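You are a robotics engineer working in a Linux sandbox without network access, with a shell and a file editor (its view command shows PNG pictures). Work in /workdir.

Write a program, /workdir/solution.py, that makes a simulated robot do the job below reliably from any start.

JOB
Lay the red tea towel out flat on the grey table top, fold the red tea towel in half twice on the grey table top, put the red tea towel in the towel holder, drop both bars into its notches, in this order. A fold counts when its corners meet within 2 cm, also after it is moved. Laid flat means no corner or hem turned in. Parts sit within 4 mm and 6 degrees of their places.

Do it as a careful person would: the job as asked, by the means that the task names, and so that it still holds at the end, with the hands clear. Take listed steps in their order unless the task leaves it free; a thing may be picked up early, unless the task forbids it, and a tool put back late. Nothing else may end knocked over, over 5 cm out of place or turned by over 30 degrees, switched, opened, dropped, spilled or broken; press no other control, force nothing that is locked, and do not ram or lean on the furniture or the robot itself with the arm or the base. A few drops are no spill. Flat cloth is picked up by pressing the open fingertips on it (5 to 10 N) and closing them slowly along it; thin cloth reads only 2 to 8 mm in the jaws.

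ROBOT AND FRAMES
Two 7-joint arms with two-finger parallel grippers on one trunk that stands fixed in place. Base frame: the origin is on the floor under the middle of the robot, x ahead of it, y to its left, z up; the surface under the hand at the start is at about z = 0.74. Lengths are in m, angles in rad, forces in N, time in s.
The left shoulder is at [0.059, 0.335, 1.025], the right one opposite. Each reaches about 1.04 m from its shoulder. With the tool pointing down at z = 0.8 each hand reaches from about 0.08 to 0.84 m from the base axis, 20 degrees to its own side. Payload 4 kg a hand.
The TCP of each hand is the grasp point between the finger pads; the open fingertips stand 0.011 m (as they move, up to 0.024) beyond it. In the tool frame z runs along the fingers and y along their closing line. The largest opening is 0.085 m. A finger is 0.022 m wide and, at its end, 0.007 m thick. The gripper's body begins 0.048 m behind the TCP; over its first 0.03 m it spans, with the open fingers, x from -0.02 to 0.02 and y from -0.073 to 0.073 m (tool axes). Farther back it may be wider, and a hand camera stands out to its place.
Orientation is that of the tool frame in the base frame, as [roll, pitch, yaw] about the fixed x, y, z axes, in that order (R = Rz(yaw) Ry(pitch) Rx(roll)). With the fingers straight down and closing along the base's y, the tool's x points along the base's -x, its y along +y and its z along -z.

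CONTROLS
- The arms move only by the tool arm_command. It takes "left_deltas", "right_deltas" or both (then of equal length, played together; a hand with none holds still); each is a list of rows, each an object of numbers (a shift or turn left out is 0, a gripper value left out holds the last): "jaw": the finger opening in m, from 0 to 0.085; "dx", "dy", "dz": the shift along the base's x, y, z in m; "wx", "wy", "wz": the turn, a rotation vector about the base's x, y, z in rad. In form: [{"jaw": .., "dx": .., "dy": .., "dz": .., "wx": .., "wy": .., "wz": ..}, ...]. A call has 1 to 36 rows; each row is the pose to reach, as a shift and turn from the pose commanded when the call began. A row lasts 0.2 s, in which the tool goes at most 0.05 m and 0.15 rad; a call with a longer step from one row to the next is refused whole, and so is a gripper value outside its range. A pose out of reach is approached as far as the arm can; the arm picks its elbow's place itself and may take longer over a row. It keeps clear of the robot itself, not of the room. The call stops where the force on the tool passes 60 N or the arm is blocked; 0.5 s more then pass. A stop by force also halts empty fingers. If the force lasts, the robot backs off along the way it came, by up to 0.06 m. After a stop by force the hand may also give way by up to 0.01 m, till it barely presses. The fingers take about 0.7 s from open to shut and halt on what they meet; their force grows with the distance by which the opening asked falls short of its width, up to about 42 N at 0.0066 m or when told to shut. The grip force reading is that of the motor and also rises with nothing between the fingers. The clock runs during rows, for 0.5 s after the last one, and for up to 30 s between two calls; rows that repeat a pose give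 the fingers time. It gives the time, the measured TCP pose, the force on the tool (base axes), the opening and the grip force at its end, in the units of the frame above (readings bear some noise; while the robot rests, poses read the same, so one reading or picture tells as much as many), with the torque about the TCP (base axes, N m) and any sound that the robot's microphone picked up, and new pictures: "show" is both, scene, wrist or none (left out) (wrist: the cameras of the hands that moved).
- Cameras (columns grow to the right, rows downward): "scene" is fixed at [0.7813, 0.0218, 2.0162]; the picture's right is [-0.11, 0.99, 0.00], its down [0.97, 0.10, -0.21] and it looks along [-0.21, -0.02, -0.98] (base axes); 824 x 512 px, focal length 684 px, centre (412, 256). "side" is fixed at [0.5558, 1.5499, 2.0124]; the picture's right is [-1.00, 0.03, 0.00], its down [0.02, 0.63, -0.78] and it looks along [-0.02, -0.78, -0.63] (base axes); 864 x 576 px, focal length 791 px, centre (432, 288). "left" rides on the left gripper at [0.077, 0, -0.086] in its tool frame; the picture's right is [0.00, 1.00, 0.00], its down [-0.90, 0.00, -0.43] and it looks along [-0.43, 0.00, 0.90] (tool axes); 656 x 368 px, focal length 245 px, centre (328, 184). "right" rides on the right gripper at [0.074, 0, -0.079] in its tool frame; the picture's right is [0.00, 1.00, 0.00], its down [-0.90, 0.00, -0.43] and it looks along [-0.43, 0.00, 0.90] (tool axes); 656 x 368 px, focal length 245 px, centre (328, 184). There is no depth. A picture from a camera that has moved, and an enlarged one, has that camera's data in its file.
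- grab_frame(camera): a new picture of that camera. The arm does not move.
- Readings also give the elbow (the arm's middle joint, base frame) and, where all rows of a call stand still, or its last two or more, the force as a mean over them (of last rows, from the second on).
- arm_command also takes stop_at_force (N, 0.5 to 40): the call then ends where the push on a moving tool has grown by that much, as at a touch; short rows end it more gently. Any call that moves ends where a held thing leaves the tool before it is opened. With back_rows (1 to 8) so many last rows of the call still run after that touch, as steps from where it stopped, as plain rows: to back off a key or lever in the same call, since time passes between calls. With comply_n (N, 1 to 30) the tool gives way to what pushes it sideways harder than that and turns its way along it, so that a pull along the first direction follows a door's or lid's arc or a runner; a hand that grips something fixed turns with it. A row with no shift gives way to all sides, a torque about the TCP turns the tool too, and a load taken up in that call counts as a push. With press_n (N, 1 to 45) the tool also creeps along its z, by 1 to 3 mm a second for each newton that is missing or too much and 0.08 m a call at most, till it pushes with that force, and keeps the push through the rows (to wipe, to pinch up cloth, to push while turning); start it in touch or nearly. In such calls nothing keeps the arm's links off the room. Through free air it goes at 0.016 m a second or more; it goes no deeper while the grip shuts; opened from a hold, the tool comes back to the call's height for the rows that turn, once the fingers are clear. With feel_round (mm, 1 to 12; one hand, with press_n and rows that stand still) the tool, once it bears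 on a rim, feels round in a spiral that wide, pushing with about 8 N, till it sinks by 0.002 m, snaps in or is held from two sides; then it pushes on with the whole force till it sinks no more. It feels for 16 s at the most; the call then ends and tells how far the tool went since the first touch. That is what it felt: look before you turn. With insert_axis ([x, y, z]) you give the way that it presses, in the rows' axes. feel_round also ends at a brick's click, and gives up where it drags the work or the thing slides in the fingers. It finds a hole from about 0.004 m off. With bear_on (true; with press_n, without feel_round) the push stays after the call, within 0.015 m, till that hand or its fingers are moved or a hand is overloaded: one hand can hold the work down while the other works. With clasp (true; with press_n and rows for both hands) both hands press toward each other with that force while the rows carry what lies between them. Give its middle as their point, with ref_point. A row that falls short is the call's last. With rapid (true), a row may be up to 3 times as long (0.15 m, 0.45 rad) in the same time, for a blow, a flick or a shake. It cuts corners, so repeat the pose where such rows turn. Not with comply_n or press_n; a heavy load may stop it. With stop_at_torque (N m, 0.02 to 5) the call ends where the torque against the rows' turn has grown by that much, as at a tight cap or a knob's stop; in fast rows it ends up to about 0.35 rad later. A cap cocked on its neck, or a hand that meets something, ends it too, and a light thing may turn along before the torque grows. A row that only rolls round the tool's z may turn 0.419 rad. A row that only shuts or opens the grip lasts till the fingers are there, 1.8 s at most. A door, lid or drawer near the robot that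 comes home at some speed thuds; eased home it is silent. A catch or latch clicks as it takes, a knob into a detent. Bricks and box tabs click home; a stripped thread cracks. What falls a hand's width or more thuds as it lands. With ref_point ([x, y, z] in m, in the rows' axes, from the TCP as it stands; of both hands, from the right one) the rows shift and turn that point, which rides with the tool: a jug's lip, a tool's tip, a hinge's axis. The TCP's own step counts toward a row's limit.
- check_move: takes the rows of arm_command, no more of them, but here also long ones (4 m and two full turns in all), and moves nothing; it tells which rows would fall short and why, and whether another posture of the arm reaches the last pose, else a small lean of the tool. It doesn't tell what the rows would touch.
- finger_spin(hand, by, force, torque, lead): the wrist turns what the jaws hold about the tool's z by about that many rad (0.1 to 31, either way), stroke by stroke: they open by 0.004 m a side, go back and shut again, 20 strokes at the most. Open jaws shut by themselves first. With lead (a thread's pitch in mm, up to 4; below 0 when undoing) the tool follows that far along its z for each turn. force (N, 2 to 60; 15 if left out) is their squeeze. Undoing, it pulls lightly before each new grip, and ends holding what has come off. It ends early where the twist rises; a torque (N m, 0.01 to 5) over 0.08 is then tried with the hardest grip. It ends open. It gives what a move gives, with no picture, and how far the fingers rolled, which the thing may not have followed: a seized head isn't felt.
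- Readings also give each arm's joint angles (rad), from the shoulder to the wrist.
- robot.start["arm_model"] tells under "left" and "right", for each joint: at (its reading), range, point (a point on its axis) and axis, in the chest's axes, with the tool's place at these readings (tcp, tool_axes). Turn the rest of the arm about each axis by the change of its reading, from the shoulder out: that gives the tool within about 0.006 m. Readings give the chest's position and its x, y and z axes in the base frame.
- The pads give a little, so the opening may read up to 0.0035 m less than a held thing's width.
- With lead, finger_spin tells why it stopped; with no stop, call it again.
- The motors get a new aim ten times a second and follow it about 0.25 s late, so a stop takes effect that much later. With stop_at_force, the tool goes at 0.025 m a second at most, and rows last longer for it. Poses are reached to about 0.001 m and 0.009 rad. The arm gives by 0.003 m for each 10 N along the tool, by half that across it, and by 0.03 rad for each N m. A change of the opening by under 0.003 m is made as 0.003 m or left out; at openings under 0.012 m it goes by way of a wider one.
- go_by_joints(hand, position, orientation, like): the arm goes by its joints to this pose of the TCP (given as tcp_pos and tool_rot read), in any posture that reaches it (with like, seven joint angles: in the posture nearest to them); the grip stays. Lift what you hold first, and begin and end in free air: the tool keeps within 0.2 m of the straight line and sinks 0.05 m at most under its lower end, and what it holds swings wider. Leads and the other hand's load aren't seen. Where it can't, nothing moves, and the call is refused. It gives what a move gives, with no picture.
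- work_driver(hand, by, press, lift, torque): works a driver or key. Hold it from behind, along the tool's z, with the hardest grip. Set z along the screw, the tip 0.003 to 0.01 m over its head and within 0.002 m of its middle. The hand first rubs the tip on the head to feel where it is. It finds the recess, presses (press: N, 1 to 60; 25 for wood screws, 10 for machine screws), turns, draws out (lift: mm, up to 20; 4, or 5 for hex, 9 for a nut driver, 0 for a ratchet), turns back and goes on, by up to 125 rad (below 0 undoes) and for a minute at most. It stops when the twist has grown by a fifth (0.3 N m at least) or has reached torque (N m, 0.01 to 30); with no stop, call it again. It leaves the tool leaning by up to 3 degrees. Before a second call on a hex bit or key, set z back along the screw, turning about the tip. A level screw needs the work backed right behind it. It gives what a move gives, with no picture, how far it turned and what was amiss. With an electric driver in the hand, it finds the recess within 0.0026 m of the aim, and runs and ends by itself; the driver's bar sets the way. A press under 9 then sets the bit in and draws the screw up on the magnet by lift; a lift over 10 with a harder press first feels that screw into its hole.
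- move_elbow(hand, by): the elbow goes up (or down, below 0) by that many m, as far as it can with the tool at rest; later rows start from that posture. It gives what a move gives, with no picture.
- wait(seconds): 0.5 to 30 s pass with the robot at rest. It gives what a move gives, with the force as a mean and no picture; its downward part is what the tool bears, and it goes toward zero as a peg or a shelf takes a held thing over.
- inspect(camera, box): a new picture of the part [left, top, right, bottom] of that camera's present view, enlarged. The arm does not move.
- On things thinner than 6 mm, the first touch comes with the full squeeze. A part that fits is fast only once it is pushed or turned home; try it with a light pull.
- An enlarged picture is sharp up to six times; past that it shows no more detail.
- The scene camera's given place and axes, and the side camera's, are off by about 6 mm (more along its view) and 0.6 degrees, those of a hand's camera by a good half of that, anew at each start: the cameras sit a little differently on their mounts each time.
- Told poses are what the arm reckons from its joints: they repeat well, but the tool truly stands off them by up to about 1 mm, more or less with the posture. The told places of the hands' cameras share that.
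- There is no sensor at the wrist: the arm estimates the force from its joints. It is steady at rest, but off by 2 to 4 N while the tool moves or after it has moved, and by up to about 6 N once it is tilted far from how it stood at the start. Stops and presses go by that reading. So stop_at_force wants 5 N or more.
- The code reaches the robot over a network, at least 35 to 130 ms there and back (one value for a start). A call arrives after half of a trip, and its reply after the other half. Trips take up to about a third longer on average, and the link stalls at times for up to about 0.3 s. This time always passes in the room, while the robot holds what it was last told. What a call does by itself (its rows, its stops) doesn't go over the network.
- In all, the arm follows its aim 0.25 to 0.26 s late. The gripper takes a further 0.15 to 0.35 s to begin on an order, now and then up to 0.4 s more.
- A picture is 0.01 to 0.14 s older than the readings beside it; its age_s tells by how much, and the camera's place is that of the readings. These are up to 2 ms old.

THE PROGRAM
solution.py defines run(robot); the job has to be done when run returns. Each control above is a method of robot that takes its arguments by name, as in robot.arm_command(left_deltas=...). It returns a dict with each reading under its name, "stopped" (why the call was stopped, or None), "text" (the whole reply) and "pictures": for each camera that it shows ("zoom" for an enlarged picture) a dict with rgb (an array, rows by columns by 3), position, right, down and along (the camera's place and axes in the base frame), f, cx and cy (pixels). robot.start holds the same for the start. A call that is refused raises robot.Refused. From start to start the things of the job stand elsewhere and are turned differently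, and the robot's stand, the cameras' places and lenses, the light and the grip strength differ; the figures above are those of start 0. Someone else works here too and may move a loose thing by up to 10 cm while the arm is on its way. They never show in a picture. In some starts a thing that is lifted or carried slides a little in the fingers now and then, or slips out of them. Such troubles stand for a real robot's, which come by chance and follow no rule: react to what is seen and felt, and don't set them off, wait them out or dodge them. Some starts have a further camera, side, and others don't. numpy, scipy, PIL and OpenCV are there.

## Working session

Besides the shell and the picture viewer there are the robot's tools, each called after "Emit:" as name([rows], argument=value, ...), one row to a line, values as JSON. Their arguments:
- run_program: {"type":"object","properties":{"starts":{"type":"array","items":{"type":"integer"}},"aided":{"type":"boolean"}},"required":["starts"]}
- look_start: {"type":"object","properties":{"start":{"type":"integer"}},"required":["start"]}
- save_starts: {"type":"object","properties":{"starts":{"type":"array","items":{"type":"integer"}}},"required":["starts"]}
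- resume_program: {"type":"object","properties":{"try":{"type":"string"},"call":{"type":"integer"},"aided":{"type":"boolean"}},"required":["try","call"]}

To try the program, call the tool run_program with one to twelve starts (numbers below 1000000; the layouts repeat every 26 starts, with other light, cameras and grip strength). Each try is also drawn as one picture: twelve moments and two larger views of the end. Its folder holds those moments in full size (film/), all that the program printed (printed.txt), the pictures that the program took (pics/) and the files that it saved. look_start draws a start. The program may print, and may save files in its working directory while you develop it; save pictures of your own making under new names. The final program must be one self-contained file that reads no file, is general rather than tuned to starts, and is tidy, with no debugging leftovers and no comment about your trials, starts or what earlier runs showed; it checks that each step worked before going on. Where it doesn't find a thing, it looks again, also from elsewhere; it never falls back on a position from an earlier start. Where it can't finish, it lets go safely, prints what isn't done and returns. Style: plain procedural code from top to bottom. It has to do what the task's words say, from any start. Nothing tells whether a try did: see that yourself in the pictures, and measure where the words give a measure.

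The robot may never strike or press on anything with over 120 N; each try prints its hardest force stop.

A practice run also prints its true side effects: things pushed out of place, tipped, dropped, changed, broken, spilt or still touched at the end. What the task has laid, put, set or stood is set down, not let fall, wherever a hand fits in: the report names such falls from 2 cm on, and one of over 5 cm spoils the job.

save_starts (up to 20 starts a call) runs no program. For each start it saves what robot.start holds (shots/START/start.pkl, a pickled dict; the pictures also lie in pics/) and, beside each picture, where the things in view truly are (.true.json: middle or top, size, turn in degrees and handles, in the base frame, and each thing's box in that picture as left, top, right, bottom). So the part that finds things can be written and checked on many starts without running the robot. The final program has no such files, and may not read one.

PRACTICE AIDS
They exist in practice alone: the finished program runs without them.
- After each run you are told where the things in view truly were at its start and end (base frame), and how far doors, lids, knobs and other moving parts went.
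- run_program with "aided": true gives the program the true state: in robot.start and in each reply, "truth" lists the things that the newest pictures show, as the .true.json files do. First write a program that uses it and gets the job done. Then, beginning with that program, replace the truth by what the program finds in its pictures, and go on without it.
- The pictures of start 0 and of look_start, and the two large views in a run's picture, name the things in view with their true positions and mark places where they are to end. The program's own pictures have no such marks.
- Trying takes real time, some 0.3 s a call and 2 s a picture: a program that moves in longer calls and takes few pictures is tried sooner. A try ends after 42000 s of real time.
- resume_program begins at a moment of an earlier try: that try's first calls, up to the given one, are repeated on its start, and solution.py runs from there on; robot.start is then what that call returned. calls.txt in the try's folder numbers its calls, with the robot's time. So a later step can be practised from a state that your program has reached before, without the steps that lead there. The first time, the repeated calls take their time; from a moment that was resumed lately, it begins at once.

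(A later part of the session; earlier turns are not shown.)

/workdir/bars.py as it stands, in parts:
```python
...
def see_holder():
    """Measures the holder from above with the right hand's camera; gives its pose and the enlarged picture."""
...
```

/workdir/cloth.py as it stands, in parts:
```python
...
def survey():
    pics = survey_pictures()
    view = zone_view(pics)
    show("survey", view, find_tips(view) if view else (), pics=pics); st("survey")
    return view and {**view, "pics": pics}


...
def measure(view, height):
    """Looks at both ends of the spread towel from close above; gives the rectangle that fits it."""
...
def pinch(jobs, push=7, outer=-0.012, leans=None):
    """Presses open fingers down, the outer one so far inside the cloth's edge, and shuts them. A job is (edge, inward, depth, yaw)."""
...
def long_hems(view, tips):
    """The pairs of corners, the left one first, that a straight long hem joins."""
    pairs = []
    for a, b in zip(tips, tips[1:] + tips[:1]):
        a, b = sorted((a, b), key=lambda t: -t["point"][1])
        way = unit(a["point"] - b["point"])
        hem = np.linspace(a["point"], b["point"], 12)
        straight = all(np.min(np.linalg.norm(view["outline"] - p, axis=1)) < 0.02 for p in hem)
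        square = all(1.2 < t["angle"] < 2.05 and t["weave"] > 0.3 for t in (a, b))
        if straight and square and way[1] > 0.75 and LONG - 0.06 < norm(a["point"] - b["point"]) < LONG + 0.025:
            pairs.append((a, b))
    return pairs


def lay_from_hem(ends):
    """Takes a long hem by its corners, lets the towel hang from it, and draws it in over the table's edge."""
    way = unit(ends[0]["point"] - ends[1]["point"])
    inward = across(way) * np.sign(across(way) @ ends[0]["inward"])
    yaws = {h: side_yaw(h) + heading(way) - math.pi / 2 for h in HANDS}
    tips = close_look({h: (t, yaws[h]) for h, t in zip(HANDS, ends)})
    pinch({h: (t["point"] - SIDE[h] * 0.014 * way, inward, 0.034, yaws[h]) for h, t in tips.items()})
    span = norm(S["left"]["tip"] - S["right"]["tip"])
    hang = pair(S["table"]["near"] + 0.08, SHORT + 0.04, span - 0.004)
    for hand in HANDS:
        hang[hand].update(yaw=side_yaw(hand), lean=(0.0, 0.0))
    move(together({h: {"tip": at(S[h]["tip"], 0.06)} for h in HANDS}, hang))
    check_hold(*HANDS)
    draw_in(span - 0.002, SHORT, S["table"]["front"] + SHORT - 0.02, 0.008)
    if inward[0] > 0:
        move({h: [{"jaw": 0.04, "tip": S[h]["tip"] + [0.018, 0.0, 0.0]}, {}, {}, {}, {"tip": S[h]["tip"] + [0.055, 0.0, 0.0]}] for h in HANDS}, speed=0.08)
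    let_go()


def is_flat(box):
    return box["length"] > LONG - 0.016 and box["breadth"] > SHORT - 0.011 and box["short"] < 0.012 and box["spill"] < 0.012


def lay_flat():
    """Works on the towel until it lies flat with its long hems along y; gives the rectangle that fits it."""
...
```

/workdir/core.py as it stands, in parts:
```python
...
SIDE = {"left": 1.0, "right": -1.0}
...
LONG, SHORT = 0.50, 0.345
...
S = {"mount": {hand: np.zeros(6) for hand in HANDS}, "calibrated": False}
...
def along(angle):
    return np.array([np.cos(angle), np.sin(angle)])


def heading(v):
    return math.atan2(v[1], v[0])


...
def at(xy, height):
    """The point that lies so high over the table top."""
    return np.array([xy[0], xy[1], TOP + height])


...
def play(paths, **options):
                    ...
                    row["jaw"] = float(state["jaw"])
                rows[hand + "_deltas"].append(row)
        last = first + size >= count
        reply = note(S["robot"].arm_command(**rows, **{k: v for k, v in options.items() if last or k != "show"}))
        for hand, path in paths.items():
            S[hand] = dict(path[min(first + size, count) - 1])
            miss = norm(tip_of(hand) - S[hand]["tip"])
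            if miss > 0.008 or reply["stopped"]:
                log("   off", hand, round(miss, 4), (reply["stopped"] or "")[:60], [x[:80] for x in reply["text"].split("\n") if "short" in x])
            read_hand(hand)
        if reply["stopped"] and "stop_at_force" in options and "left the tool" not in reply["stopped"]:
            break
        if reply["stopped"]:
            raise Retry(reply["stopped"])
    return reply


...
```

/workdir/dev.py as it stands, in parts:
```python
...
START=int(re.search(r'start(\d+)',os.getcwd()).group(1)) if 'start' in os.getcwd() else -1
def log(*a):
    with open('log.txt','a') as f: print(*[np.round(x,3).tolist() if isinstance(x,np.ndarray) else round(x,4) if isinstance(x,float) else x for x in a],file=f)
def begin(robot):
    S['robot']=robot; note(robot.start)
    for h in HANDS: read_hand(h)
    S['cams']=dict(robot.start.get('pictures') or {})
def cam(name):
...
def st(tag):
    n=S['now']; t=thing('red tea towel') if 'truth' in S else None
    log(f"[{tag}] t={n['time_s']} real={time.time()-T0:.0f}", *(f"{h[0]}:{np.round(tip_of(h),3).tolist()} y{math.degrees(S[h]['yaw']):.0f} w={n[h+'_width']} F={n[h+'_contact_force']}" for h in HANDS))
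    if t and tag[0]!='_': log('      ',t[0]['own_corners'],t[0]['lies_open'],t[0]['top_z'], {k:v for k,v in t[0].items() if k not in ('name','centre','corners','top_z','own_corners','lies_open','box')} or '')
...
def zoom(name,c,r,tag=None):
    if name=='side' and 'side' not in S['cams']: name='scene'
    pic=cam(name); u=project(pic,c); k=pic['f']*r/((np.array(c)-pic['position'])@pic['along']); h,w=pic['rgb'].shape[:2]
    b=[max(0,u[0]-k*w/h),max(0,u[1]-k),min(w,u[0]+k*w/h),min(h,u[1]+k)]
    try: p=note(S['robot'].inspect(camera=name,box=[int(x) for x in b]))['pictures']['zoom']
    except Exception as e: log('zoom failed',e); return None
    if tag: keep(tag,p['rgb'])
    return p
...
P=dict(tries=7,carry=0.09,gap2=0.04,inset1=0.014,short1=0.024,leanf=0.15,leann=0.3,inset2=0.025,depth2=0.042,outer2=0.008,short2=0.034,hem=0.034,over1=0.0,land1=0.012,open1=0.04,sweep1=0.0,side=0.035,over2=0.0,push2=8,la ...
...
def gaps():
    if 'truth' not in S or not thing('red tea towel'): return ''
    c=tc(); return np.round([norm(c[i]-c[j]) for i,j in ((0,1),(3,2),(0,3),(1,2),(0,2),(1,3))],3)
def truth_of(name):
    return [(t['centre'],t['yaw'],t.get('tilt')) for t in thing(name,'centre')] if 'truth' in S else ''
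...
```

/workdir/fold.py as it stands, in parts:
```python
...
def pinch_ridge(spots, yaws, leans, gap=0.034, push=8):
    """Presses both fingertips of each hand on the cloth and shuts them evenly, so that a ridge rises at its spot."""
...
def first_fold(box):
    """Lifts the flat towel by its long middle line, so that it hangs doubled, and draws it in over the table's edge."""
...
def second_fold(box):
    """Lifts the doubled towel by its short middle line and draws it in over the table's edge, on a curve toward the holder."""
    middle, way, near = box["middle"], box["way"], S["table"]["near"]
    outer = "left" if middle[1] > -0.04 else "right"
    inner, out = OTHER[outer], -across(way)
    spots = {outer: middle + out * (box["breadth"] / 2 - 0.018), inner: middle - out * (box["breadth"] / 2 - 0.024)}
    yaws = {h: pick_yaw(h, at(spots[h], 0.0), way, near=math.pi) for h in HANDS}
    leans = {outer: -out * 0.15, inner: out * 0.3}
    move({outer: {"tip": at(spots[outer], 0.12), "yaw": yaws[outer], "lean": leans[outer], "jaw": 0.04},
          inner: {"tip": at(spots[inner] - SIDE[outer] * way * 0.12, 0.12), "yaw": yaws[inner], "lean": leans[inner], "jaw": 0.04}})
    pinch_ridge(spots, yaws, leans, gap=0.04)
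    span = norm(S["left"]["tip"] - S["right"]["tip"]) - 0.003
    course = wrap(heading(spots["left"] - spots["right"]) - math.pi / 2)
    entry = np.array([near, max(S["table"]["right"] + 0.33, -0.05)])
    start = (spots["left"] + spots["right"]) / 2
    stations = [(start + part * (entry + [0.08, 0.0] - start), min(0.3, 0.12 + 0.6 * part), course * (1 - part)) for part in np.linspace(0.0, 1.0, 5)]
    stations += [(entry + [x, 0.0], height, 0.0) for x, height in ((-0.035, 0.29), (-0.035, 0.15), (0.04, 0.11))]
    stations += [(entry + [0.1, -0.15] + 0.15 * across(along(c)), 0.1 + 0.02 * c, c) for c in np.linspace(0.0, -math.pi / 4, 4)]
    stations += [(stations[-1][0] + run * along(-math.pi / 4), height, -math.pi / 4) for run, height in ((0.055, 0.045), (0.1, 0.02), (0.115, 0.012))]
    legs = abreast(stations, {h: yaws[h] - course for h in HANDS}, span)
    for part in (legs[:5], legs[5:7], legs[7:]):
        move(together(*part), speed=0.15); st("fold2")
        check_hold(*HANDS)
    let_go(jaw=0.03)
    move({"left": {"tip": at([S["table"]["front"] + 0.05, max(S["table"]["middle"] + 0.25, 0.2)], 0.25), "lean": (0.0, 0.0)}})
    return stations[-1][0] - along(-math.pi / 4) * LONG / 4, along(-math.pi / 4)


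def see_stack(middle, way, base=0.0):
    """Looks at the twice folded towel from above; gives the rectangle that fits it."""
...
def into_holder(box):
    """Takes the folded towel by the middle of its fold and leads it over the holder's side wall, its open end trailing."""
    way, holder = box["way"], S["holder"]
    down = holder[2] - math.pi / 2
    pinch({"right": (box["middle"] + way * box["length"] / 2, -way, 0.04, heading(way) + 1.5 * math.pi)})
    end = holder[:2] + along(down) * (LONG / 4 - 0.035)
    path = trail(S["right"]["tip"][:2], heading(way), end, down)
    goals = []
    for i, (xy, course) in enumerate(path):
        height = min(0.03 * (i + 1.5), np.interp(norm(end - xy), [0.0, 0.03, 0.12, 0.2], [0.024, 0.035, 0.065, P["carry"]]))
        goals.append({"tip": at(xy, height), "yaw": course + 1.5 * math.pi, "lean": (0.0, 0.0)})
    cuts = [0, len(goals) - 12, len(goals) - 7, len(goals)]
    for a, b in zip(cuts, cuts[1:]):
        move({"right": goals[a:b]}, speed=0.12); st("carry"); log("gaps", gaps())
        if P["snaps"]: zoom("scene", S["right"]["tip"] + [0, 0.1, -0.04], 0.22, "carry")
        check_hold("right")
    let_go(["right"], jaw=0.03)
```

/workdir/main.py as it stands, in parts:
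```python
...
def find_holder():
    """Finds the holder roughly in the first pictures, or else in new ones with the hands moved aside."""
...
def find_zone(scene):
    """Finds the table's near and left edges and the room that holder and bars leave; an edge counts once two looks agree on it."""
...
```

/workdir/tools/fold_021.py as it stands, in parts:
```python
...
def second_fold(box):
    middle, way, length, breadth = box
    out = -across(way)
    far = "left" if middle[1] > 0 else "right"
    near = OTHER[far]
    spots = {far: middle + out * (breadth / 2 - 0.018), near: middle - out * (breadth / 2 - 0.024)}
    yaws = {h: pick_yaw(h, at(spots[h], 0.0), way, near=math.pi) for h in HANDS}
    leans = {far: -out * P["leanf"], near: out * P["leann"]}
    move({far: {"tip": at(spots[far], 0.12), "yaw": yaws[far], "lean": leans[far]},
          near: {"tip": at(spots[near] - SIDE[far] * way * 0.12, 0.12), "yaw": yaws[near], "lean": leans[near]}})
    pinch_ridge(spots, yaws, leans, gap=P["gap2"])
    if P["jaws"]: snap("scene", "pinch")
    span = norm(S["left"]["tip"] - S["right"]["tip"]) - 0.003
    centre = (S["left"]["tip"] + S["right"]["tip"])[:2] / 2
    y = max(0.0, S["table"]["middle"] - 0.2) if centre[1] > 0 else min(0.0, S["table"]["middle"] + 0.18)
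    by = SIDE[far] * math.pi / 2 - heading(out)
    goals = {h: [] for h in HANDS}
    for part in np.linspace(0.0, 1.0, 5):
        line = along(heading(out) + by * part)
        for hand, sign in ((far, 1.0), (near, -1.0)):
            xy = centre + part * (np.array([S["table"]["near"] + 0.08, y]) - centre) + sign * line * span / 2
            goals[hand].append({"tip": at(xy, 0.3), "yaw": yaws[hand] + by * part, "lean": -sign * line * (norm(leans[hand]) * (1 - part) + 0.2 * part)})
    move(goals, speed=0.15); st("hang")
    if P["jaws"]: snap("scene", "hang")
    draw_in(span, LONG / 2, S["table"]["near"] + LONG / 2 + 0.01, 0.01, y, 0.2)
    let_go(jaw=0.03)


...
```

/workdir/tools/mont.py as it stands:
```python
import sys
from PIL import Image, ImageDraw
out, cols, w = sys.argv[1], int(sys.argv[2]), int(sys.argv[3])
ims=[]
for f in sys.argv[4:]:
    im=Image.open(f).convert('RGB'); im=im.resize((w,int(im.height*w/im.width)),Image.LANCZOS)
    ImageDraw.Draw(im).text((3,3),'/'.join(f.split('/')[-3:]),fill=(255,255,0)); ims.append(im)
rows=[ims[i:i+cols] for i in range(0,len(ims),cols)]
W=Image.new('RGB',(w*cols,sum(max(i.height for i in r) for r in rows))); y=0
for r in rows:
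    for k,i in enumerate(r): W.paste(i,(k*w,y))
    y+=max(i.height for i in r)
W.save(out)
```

```bash
cd /workdir; cp cloth.py tools/cloth_024.py; cp fold.py tools/fold_024.py; python3 - <<'EOF'
import re
s=open('cloth.py').read()
s=s.replace('''axis=1)) < 0.02 for p in hem)''','''axis=1)) < 0.045 for p in hem)''')
s=s.replace('''pinch({h: (t["point"] - SIDE[h] * 0.014 * way, inward, 0.034, yaws[h]) for h, t in tips.items()})''','''pinch({h: (t["point"] - SIDE[h] * P["inset"][h == "right"] * way, inward, P["depth"][h == "right"], yaws[h]) for h, t in tips.items()})''')
s=s.replace('''box["length"] > LONG - 0.016 and box["breadth"] > SHORT - 0.011''','''box["length"] > LONG - 0.016 and box["breadth"] > SHORT + 0.003''')
open('cloth.py','w').write(s)
s=open('fold.py').read()
s=s.replace('''inner: middle - out * (box["breadth"] / 2 - 0.024)}''','''inner: middle - out * (box["breadth"] / 2 - P["in2"])}''')
s=s.replace('''pinch_ridge(spots, yaws, leans, gap=0.04)''','''pinch_ridge(spots, yaws, leans, gap=P["gap2"])''')
s=s.replace('''-way, 0.04, heading(way) + 1.5 * math.pi)})''','''-way, P["cdepth"], heading(way) + 1.5 * math.pi)})''')
open('fold.py','w').write(s)
s=open('core.py').read()
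s=s.replace('''[x[:80] for x in reply''','''[x[:400] for x in reply''')
open('core.py','w').write(s)
EOF
cat > solution.py <<'EOF'
for f in ('core','find','cloth','fold','bars','main','dev'): exec(open(f'/workdir/{f}.py').read())
def run(robot):
    begin(robot); P.update(carry=0.07,gap2=0.06,in2=0.028,tries=6)
    a,b,c={0:((45,45),(34,26),25),3:((14,14),(26,26),25),4:((45,70),(34,34),40),9:((14,14),(26,22),25),13:((30,30),(28,28),30),18:((60,60),(28,28),30)}[START]
    P.update(inset=np.array(a)/1000,depth=np.array(b)/1000,cdepth=c/1000)
    try:
        S['holder']=find_holder(); find_zone(robot.start['pictures']['scene'])
        box=lay_flat(); log('FLAT')
        first_fold(box); log('FOLD1')
        box=measure(survey(),0.004)
        guess=second_fold(box); log('FOLD2')
        see_holder()
        box=see_stack(*guess); st('stack'); zoom('side',at(box['middle'],0),0.13,'stack')
        into_holder(box); log('IN')
        see_stack(S['holder'][:2],along(S['holder'][2]-math.pi/2),0.008); st('in')
    except (Trouble,Retry) as why: log('TROUBLE',why)
    st('end'); log('gaps',gaps(),truth_of('towel holder'))
EOF
sed -i "s/^    S\['cams'\]=dict(robot.start.get('pictures') or {})/&/" dev.py
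```

```text
(no output)
```

Emit:
run_program(starts=[0,3,4,9,13,18], aided=true)

```text
start 0: the program crashed; ended at 194 s after 65 calls; force stops 0; side effects: none; picture: runs/027_start0/film.png
truly, at the start (base frame, m): red tea towel middle [0.424, 0.136, 0.764], its own corners [[0.403, 0.217, 0.745], [0.323, 0.13, 0.741], [0.355, 0.019, 0.758], [0.584, 0.217, 0.746]], 20% lying open; grey table top top [0.578, 0.026, 0.74], turned -90.0 degrees; towel holder top [0.518, -0.274, 0.748], turned -90.0 degrees; dark wooden bar middle [0.284, -0.263, 0.751], turned -5.0 degrees; dark wooden bar middle [0.341, -0.274, 0.751], turned -180.0 degrees; towel holder middle [0.518, -0.274, 0.77], turned -90.0 degrees
truly, at the end (base frame, m): red tea towel middle [0.55, 0.226, 0.742], its own corners [[0.409, 0.488, 0.741], [0.693, 0.446, 0.745], [0.718, -0.016, 0.747], [0.368, -0.004, 0.75]], 89% lying open; grey table top top [0.578, 0.026, 0.74], turned -90.0 degrees; towel holder top [0.518, -0.274, 0.748], turned -90.0 degrees; dark wooden bar middle [0.284, -0.263, 0.751], turned -5.0 degrees; dark wooden bar middle [0.341, -0.274, 0.751], turned -180.0 degrees; scrap dish middle [0.343, 0.634, 0.751], turned -90.0 degrees; tap handle middle [0.428, 0.774, 0.892], turned -90.0 degrees; ribbed cover nut middle [0.468, 0.774, 0.852], turned -90.0 degrees; towel holder middle [0.518, -0.274, 0.77], turned -90.0 degrees; leaflet middle [0.746, 0.774, 0.873], turned -90.0 degrees
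Traceback (most recent call last):
  File "solution.py", line 8, in run
    box=lay_flat(); log('FLAT')
  File "<string>", line 381, in lay_flat
  File "<string>", line 344, in lay_from_hem
  File "<string>", line 142, in pinch
  File "<string>", line 64, in at
IndexError: index 0 is out of bounds for axis 0 with size 0

start 3: the program crashed; ended at 165 s after 50 calls; force stops 0; side effects: none; picture: runs/027_start3/film.png
truly, at the start (base frame, m): red tea towel middle [0.623, -0.325, 0.766], its own corners [[0.62, -0.239, 0.751], [0.535, -0.325, 0.745], [0.6, -0.336, 0.793], [0.773, -0.271, 0.741]], 16% lying open; grey table top top [0.678, -0.424, 0.74], turned -90.0 degrees; towel holder top [0.618, -0.724, 0.748], turned -90.0 degrees; dark wooden bar middle [0.367, -0.697, 0.751], turned 178.0 degrees; dark wooden bar middle [0.454, -0.747, 0.751], turned -176.0 degrees; towel holder middle [0.618, -0.724, 0.77], turned -90.0 degrees; scrap dish middle [0.443, 0.184, 0.751], turned -90.0 degrees
truly, at the end (base frame, m): red tea towel middle [0.568, -0.248, 0.742], its own corners [[0.408, -0.5, 0.741], [0.682, -0.479, 0.743], [0.699, -0.012, 0.772], [0.401, -0.003, 0.751]], 88% lying open; grey table top top [0.678, -0.424, 0.74], turned -90.0 degrees; towel holder top [0.618, -0.724, 0.748], turned -90.0 degrees; dark wooden bar middle [0.367, -0.697, 0.751], turned 178.0 degrees; dark wooden bar middle [0.454, -0.747, 0.751], turned -176.0 degrees; scrap dish middle [0.443, 0.184, 0.751], turned -90.0 degrees; towel holder middle [0.618, -0.724, 0.77], turned -90.0 degrees; tap handle middle [0.528, 0.324, 0.892], turned -90.0 degrees; ribbed cover nut middle [0.568, 0.324, 0.852], turned -90.0 degrees
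Traceback (most recent call last):
  File "solution.py", line 8, in run
    box=lay_flat(); log('FLAT')
  File "<string>", line 381, in lay_flat
  File "<string>", line 344, in lay_from_hem
  File "<string>", line 142, in pinch
  File "<string>", line 64, in at
IndexError: index 0 is out of bounds for axis 0 with size 0

start 4: the program crashed; ended at 116 s after 38 calls; force stops 0; side effects: none; picture: runs/027_start4/film.png
truly, at the start (base frame, m): red tea towel middle [0.515, -0.192, 0.768], its own corners [[0.454, -0.115, 0.741], [0.408, -0.239, 0.741], [0.56, -0.327, 0.751], [0.623, -0.097, 0.741]], 20% lying open; grey table top top [0.578, -0.374, 0.74], turned -90.0 degrees; towel holder top [0.518, -0.674, 0.748], turned -90.0 degrees; dark wooden bar middle [0.274, -0.641, 0.751], turned -178.0 degrees; dark wooden bar middle [0.334, -0.633, 0.751], turned 176.0 degrees; towel holder middle [0.518, -0.674, 0.77], turned -90.0 degrees; scrap dish middle [0.343, 0.234, 0.751], turned -90.0 degrees; tap handle middle [0.429, 0.374, 0.892], turned -90.0 degrees
truly, at the end (base frame, m): red tea towel middle [0.576, -0.186, 0.741], its own corners [[0.683, 0.057, 0.75], [0.414, 0.059, 0.741], [0.411, -0.436, 0.742], [0.693, -0.415, 0.743]], 85% lying open; grey table top top [0.578, -0.374, 0.74], turned -90.0 degrees; towel holder top [0.518, -0.674, 0.748], turned -90.0 degrees; dark wooden bar middle [0.274, -0.641, 0.751], turned -178.0 degrees; dark wooden bar middle [0.334, -0.633, 0.751], turned 176.0 degrees; scrap dish middle [0.343, 0.234, 0.751], turned -90.0 degrees; towel holder middle [0.518, -0.674, 0.77], turned -90.0 degrees; leaflet middle [0.747, 0.374, 0.873], turned -90.0 degrees
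Traceback (most recent call last):
  File "solution.py", line 8, in run
    box=lay_flat(); log('FLAT')
  File "<string>", line 381, in lay_flat
  File "<string>", line 344, in lay_from_hem
  File "<string>", line 142, in pinch
  File "<string>", line 64, in at
IndexError: index 0 is out of bounds for axis 0 with size 0

start 9: the program crashed; ended at 528 s after 176 calls; force stops 0; side effects: none; picture: runs/027_start9/film.png
truly, at the start (base frame, m): red tea towel middle [0.598, -0.181, 0.764], its own corners [[0.535, -0.102, 0.742], [0.479, -0.191, 0.741], [0.603, -0.205, 0.793], [0.741, -0.143, 0.741]], 18% lying open; grey table top top [0.728, -0.324, 0.74], turned -90.0 degrees; towel holder top [0.668, -0.624, 0.748], turned -90.0 degrees; dark wooden bar middle [0.426, -0.622, 0.751], turned -179.0 degrees; dark wooden bar middle [0.494, -0.623, 0.751], turned -176.0 degrees; towel holder middle [0.668, -0.624, 0.77], turned -90.0 degrees
truly, at the end (base frame, m): red tea towel middle [0.606, -0.139, 0.745], its own corners [[0.719, 0.078, 0.742], [0.5, 0.096, 0.758], [0.437, -0.376, 0.741], [0.788, -0.346, 0.741]], 78% lying open; grey table top top [0.728, -0.324, 0.74], turned -90.0 degrees; towel holder top [0.668, -0.624, 0.748], turned -90.0 degrees; dark wooden bar middle [0.426, -0.622, 0.751], turned -179.0 degrees; dark wooden bar middle [0.494, -0.623, 0.751], turned -176.0 degrees; scrap dish middle [0.493, 0.284, 0.751], turned -90.0 degrees; towel holder middle [0.668, -0.624, 0.77], turned -90.0 degrees
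Traceback (most recent call last):
  File "solution.py", line 8, in run
    box=lay_flat(); log('FLAT')
  File "<string>", line 381, in lay_flat
  File "<string>", line 344, in lay_from_hem
  File "<string>", line 142, in pinch
  File "<string>", line 64, in at
IndexError: index 0 is out of bounds for axis 0 with size 0

start 13: the program crashed; ended at 111 s after 38 calls; force stops 0; side effects: none; picture: runs/027_start13/film.png
truly, at the start (base frame, m): red tea towel middle [0.476, 0.128, 0.765], its own corners [[0.43, 0.209, 0.746], [0.386, 0.098, 0.741], [0.46, 0.003, 0.782], [0.596, 0.232, 0.741]], 19% lying open; grey table top top [0.628, -0.024, 0.74], turned -90.0 degrees; towel holder top [0.568, -0.324, 0.748], turned -90.0 degrees; dark wooden bar middle [0.334, -0.237, 0.751], turned 6.0 degrees; dark wooden bar middle [0.403, -0.319, 0.751], turned -180.0 degrees; towel holder middle [0.568, -0.324, 0.77], turned -90.0 degrees
truly, at the end (base frame, m): red tea towel middle [0.572, 0.193, 0.742], its own corners [[0.429, 0.449, 0.743], [0.693, 0.407, 0.761], [0.716, -0.021, 0.793], [0.406, -0.042, 0.743]], 83% lying open; grey table top top [0.628, -0.024, 0.74], turned -90.0 degrees; towel holder top [0.568, -0.324, 0.748], turned -90.0 degrees; dark wooden bar middle [0.334, -0.237, 0.751], turned 6.0 degrees; dark wooden bar middle [0.403, -0.319, 0.751], turned -180.0 degrees; scrap dish middle [0.393, 0.584, 0.751], turned -90.0 degrees; tap handle middle [0.478, 0.724, 0.892], turned -90.0 degrees; ribbed cover nut middle [0.518, 0.724, 0.852], turned -90.0 degrees; towel holder middle [0.568, -0.324, 0.77], turned -90.0 degrees; scaled cartridge middle [0.466, 0.869, 0.774], turned -90.0 degrees; leaflet middle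 [0.796, 0.724, 0.873], turned -90.0 degrees
Traceback (most recent call last):
  File "solution.py", line 8, in run
    box=lay_flat(); log('FLAT')
  File "<string>", line 381, in lay_flat
  File "<string>", line 344, in lay_from_hem
  File "<string>", line 142, in pinch
  File "<string>", line 64, in at
IndexError: index 0 is out of bounds for axis 0 with size 0

start 18: the program crashed; ended at 116 s after 38 calls; force stops 0; side effects: none; picture: runs/027_start18/film.png
truly, at the start (base frame, m): red tea towel middle [0.668, 0.224, 0.764], its own corners [[0.637, 0.311, 0.741], [0.563, 0.198, 0.741], [0.614, 0.089, 0.749], [0.753, 0.318, 0.746]], 20% lying open; grey table top top [0.778, 0.026, 0.74], turned -90.0 degrees; towel holder top [0.718, -0.274, 0.748], turned -90.0 degrees; dark wooden bar middle [0.472, -0.304, 0.751], turned 178.0 degrees; dark wooden bar middle [0.541, -0.281, 0.751], turned -172.0 degrees
truly, at the end (base frame, m): red tea towel middle [0.686, 0.215, 0.743], its own corners [[0.857, -0.011, 0.748], [0.568, -0.033, 0.741], [0.511, 0.451, 0.746], [0.779, 0.413, 0.754]], 82% lying open; grey table top top [0.778, 0.026, 0.74], turned -90.0 degrees; towel holder top [0.718, -0.274, 0.748], turned -90.0 degrees; dark wooden bar middle [0.472, -0.304, 0.751], turned 178.0 degrees; dark wooden bar middle [0.541, -0.281, 0.751], turned -172.0 degrees; scrap dish middle [0.543, 0.634, 0.751], turned -90.0 degrees; towel holder middle [0.718, -0.274, 0.77], turned -90.0 degrees
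Traceback (most recent call last):
  File "solution.py", line 8, in run
    box=lay_flat(); log('FLAT')
  File "<string>", line 381, in lay_flat
  File "<string>", line 344, in lay_from_hem
  File "<string>", line 142, in pinch
  File "<string>", line 64, in at
IndexError: index 0 is out of bounds for axis 0 with size 0
```

```bash
cd /workdir; sed -i 's/\[h == "right"\]/[int(h == "right")]/g' cloth.py; cd runs; for s in 0 3 4 9 13 18; do echo == $s; grep -E '^(spread|hems|again|hem span|diagonal|TROUBLE|twist|   off)' 027_start$s/log.txt | cut -c1-110 | tr '\n' ';'; echo; done; cd 027_start9; python3 ../../tools/mont.py /tmp/m.jpg 4 450 $(ls v*_survey.jpg) ../027_start0/v*_survey.jpg ../027_start3/v*_survey.jpg
```

```text
== 0
spread 0.2041;hems [];diagonal span 0.5903;twist (-0.7962022409804206-0.7291687108510576j);   off right 0.215 stopped in row 7 (right hand): the held thing left the tool; [];   off left 0.2779 stopped in row 7 (right hand): the held thing left the tool; [];again: stopped in row 7 (right hand): the held thing left the tool; the commanded pose is now the measured one;spread 0.565;hems [];diagonal span 0.5911;twist (-2.1986737098314277+1.3590971810950823j);   off left 0.0292 stopped in row 9 (left hand): the force on the tool changed  [];   off right 0.031 stopped in row 9 (left hand): the force on the tool changed  [];hem span 0.4328;spread 0.9115;spread 0.9175;hems [([0.408, 0.491], [0.366, -0.005])];
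== 3
spread 0.1754;hems [];   off left 0.0721 stopped in row 8 (right hand): the force on the tool changed [];   off right 0.0714 stopped in row 8 (right hand): the force on the tool changed [];diagonal span 0.4496;diagonal span 0.5931;twist (-2.368394564943291+2.396991954703172j);   off left 0.0201 stopped in row 10 (left hand): the force on the tool changed [];   off right 0.0198 stopped in row 10 (left hand): the force on the tool changed [];hem span 0.4532;spread 0.9167;spread 0.9105;hems [([0.719, -0.008], [0.716, -0.491]), ([0.397, 0.001], [0.406, -0.498])];
== 4
spread 0.2129;hems [];diagonal span 0.5918;twist (-3.8600114324633834-1.7503972508871386j);   off left 0.0312 stopped in row 8 (right hand): the force on the tool changed [];   off right 0.0315 stopped in row 8 (right hand): the force on the tool changed [];hem span 0.4303;spread 0.9074;spread 0.8911;hems [([0.728, 0.062], [0.725, -0.428]), ([0.413, 0.061], [0.409, -0.439])];
== 9
spread 0.1795;hems [];   off left 0.0862 stopped in row 5 (left hand): the force on the tool changed  [];   off right 0.085 stopped in row 5 (left hand): the force on the tool changed  [];diagonal span 0.4219;   off left 0.0843 stopped in row 5 (left hand): the force on the tool changed  [];   off right 0.0844 stopped in row 5 (left hand): the force on the tool changed  [];diagonal span 0.4243;diagonal span 0.5881;twist (-2.7178992742813906-1.0524178935591957j);   off right 0.0039 stopped in row 12 (right hand): the held thing left the tool [];   off left 0.0007 stopped in row 12 (right hand): the held thing left the tool [];again: stopped in row 12 (right hand): the held thing left the tool; the commanded pose is now the measured on;spread 0.2254;hems [];   off left 0.0537 stopped in row 11 (left hand): the force on the tool changed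 [];   off right 0.0552 stopped in row 11 (left hand): the force on the tool changed [];diagonal span 0.4842;   off left 0.0462 stopped in row 13 (left hand): the force on the tool changed [];   off right 0.0459 stopped in row 13 (left hand): the force on the tool changed [];diagonal span 0.5009;twist (1.4374686182880072+0.23965905092504794j);   off left 0.0497 stopped in row 13 (left hand): the force on the tool changed [];   off right 0.0492 stopped in row 13 (left hand): the force on the tool changed [];diagonal span 0.4942;spread 0.6201;hems [];   off left 0.0176 stopped in row 19 (left hand): the force on the tool changed [];   off right 0.0162 stopped in row 19 (left hand): the force on the tool changed [];diagonal span 0.5593;twist (-2.96467045524828+1.9195542324815031j);   off left 0.0047 stopped in row 12 (left hand): the held thing left the tool; [];   off right 0.0009 stopped in row 12 (left hand): the held thing left the tool; [];again: stopped in row 12 (left hand): the held thing left the tool; the commanded pose is now the measured one;spread 0.2476;hems [];   off left 0.0762 stopped in row 7 (right hand): the force on the tool changed [];   off right 0.0757 stopped in row 7 (right hand): the force on the tool changed [];diagonal span 0.4412;   off left 0.0075 stopped in row 20 (left hand): the force on the tool changed [];   off right 0.0075 stopped in row 20 (left hand): the force on the tool changed [];diagonal span 0.5781;twist (-1.846169850768209-4.408322021466043j);   off left 0.0468 stopped in row 5 (left hand): the force on the tool changed  [];   off right 0.0475 stopped in row 5 (left hand): the force on the tool changed  [];hem span 0.3987;spread 0.8162;spread 0.8063;hems [([0.486, 0.105], [0.437, -0.379])];
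== 13
spread 0.1926;hems [];   off left 0.0133 stopped in row 19 (left hand): the force on the tool changed [];   off right 0.0141 stopped in row 19 (left hand): the force on the tool changed [];diagonal span 0.5656;twist (-2.376189022558426+3.2869683145053146j);   off left 0.0407 stopped in row 7 (left hand): the force on the tool changed  [];   off right 0.0397 stopped in row 7 (left hand): the force on the tool changed  [];hem span 0.4127;spread 0.8481;spread 0.8423;hems [([0.429, 0.452], [0.406, -0.044])];
== 18
spread 0.2084;hems [];diagonal span 0.5913;twist (-3.319517213450263+1.4060150514166654j);   off left 0.036 stopped in row 7 (right hand): the force on the tool changed [];   off right 0.0368 stopped in row 7 (right hand): the force on the tool changed [];hem span 0.4203;spread 0.8691;spread 0.8567;hems [([0.507, 0.454], [0.565, -0.039])];
```

View /tmp/m.jpg

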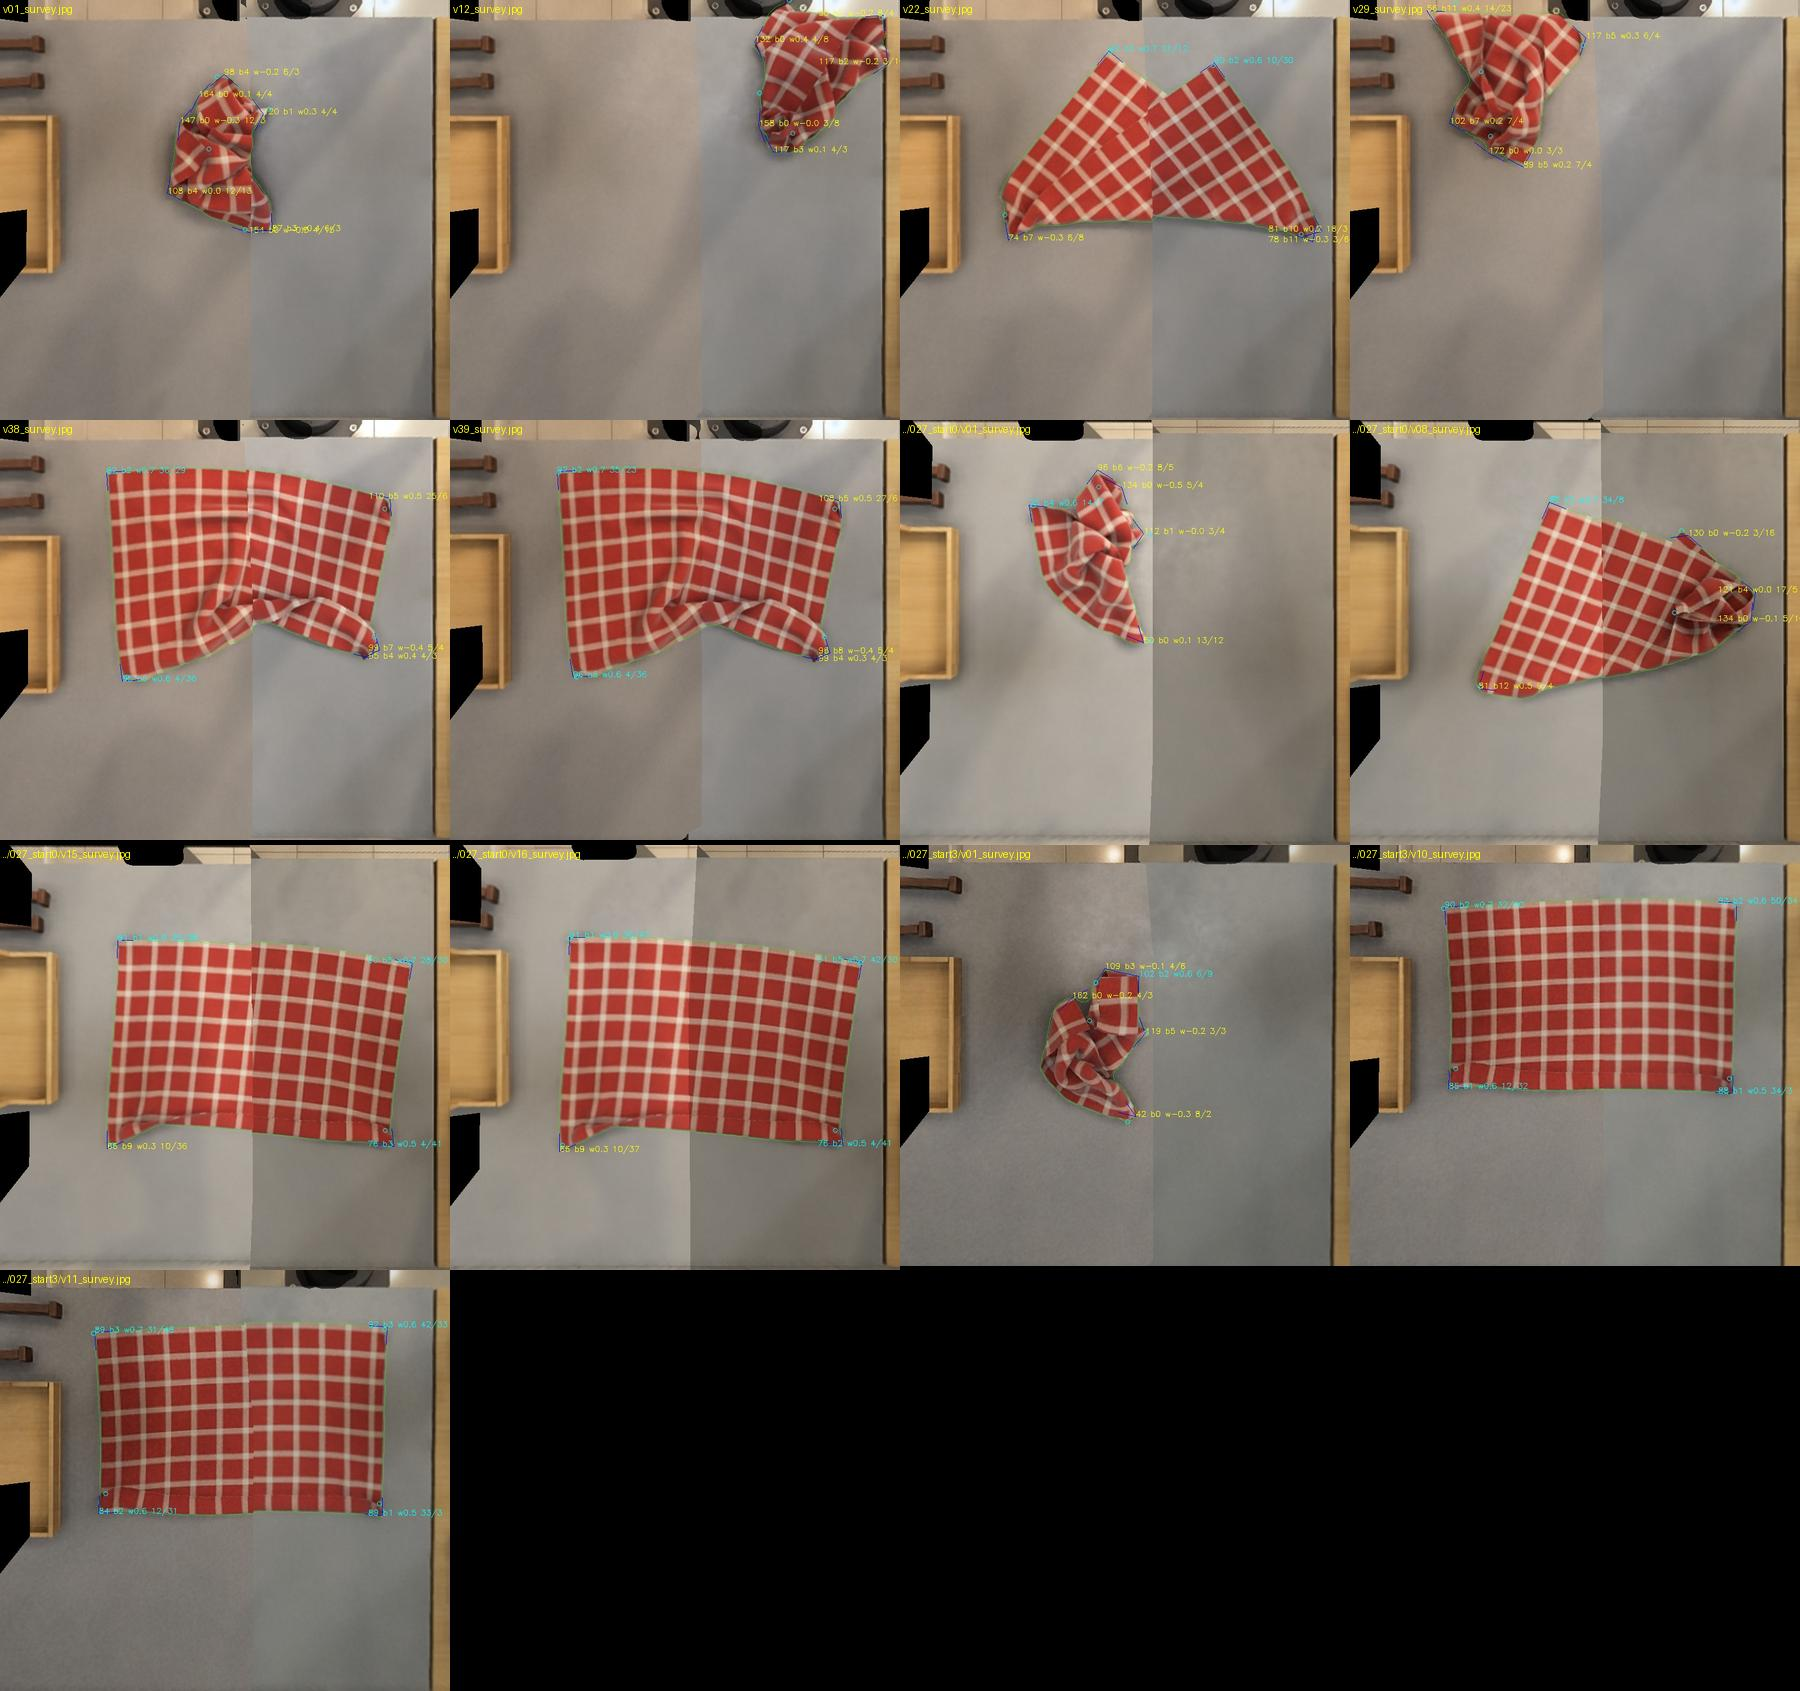

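```bash
cd /workdir/runs; grep -B8 -A5 -m2 'off right.*left the tool' 027_start9/log.txt | cut -c1-185 | grep -v tight; echo ====; grep -B7 -A4 -m1 'off right.*left the tool' 027_start0/log.txt | cut -c1-185; cd 027_start9; ls *.jpg | tr '\n' ' '; python3 ../../tools/mont.py /tmp/m.jpg 5 360 v02* v03* v04* v05* v06* v07* v08* v09* v10* v11* v23* v24* v25* v26* v27* v28* 2>&1 | tail -1
```

```text
       [[0.497, -0.047, 0.845], [0.464, 0.164, 1.062], [0.434, -0.211, 0.846], [0.458, -0.445, 1.062]] 0.27 1.084 
[over] t=130.2 real=880 l:[0.339, 0.168, 0.9] y180 w=0.0029 F=[0.9, -5.6, 1.7] r:[0.337, -0.423, 0.9] y180 w=0.0025 F=[0.3, 5.5, -0.5]
       [[0.399, -0.029, 0.741], [0.345, 0.176, 0.896], [0.307, -0.197, 0.675], [0.337, -0.429, 0.893]] 0.27 0.916 
[laid] t=133.6 real=920 l:[0.707, 0.165, 0.785] y180 w=0.0029 F=[0.8, -3.2, 0.0] r:[0.709, -0.42, 0.784] y180 w=0.0025 F=[0.5, 4.3, -0.3]
       [[0.528, -0.034, 0.746], [0.713, 0.173, 0.781], [0.484, -0.188, 0.741], [0.71, -0.426, 0.777]] 0.48 0.801 
twist (-2.7178992742813906-1.0524178935591957j)
[shut] t=148.3 real=1067 l:[0.707, 0.168, 0.785] y180 w=0.0029 F=[0.0, -1.0, 0.5] r:[0.513, -0.149, 0.742] y101 w=0.0014 F=[-2.5, 0.4, 8.2]
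       [[0.515, 0.003, 0.746], [0.713, 0.176, 0.78], [0.513, -0.148, 0.743], [0.769, -0.345, 0.742]] 0.53 0.801 
   off right 0.0039 stopped in row 12 (right hand): the held thing left the tool []
   off left 0.0007 stopped in row 12 (right hand): the held thing left the tool []
again: stopped in row 12 (right hand): the held thing left the tool; the commanded pose is now the measured one
[survey] t=161.0 real=1151 l:[0.537, 0.019, 1.102] y90 w=0.0853 F=[2.7, -1.3, 1.2] r:[0.543, -0.299, 1.103] y270 w=0.0853 F=[1.2, 0.2, -0.3]
       [[0.507, -0.033, 0.743], [0.576, 0.024, 0.783], [0.378, 0.176, 0.742], [0.348, 0.018, 0.715]] 0.22 0.798 
spread 0.2254
--
[over] t=359.3 real=2498 l:[0.338, 0.153, 0.901] y180 w=0.0022 F=[-0.8, -1.1, -0.1] r:[0.338, -0.407, 0.9] y180 w=0.0036 F=[1.1, 3.0, 0.1]
       [[0.371, -0.237, 0.678], [0.343, -0.407, 0.916], [0.335, -0.022, 0.644], [0.358, 0.152, 0.921]] 0.2 0.921 
[laid] t=362.7 real=2523 l:[0.708, 0.153, 0.784] y180 w=0.0022 F=[-1.5, -1.2, 1.0] r:[0.708, -0.407, 0.785] y180 w=0.0036 F=[0.8, 1.7, -1.1]
       [[0.528, -0.233, 0.741], [0.713, -0.407, 0.801], [0.482, -0.029, 0.741], [0.728, 0.151, 0.805]] 0.47 0.805 
twist (-2.96467045524828+1.9195542324815031j)
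[shut] t=376.0 real=2628 l:[0.522, -0.042, 0.741] y260 w=0.0014 F=[-2.3, 0.9, 8.1] r:[0.708, -0.407, 0.786] y180 w=0.0036 F=[0.1, 0.5, -0.3]
       [[0.522, -0.248, 0.741], [0.713, -0.407, 0.801], [0.521, -0.045, 0.743], [0.781, 0.127, 0.757]] 0.52 0.804 
   off left 0.0047 stopped in row 12 (left hand): the held thing left the tool; []
   off right 0.0009 stopped in row 12 (left hand): the held thing left the tool; []
again: stopped in row 12 (left hand): the held thing left the tool; the commanded pose is now the measured one
[survey] t=388.6 real=2699 l:[0.536, 0.018, 1.101] y90 w=0.0853 F=[-1.9, 0.6, 1.2] r:[0.543, -0.298, 1.103] y270 w=0.0853 F=[0.8, 1.1, -0.4]
       [[0.47, -0.338, 0.742], [0.581, -0.322, 0.744], [0.353, -0.382, 0.623], [0.425, -0.164, 0.756]] 0.24 0.791 
spread 0.2476
hems []
====
[over] t=54.8 real=352 l:[0.199, 0.524, 0.899] y180 w=0.0026 F=[0.8, -3.6, 0.5] r:[0.201, -0.067, 0.9] y180 w=0.0023 F=[-0.6, 3.2, -0.2]
       [[0.175, 0.124, 0.676], [0.208, -0.068, 0.901], [0.269, 0.325, 0.741], [0.202, 0.524, 0.918]] 0.27 0.919 
[laid] t=58.7 real=394 l:[0.621, 0.524, 0.784] y180 w=0.0026 F=[0.5, -3.6, 0.5] r:[0.62, -0.066, 0.785] y180 w=0.0023 F=[-1.3, 1.6, -1.4]
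       [[0.388, 0.148, 0.741], [0.627, -0.067, 0.785], [0.434, 0.321, 0.741], [0.624, 0.524, 0.803]] 0.5 0.803 
twist (-0.7962022409804206-0.7291687108510576j)
[shut] t=74.2 real=527 l:[0.621, 0.525, 0.786] y180 w=0.0026 F=[0.4, -0.3, 0.4] r:[0.416, 0.176, 0.742] y94 w=0.0013 F=[-2.6, -0.3, 7.6]
       [[0.417, 0.172, 0.742], [0.663, -0.029, 0.741], [0.427, 0.344, 0.741], [0.624, 0.525, 0.805]] 0.53 0.805 
   off right 0.215 stopped in row 7 (right hand): the held thing left the tool; []
   off left 0.2779 stopped in row 7 (right hand): the held thing left the tool; []
again: stopped in row 7 (right hand): the held thing left the tool; the commanded pose is now the measured one
[survey] t=86.7 real=594 l:[0.501, 0.37, 1.103] y90 w=0.0851 F=[0.8, -0.4, -0.2] r:[0.494, 0.053, 1.102] y270 w=0.0851 F=[0.6, -1.7, -0.8]
       [[0.342, 0.138, 0.742], [0.661, 0.014, 0.741], [0.397, 0.355, 0.741], [0.536, 0.343, 0.781]] 0.55 0.787 
v01_survey.jpg v02_closer.jpg v03_strip.jpg v04_closel.jpg v05_strip.jpg v06_closer.jpg v07_strip.jpg v08_closel.jpg v09_twist.jpg v10_peak.jpg v11_closer.jpg v12_survey.jpg v13_closer.jpg v14_strip.jpg v15_closel.jpg v16_strip.jpg v17_closer.jpg v18_twist.jpg v19_peak.jpg v20_strip.jpg v21_closel.jpg v22_survey.jpg v23_closel.jpg v24_strip.jpg v25_closer.jpg v26_twist.jpg v27_peak.jpg v28_closel.jpg v29_survey.jpg v30_closer.jpg v31_strip.jpg v32_closel.jpg v33_strip.jpg v34_closer.jpg v35_twist.jpg v36_peak.jpg v37_closer.jpg v38_survey.jpg v39_survey.jpg v40_closel.jpg v41_closer.jpg PIL.UnidentifiedImageError: cannot identify image file 'v02_closer.pkl'
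```

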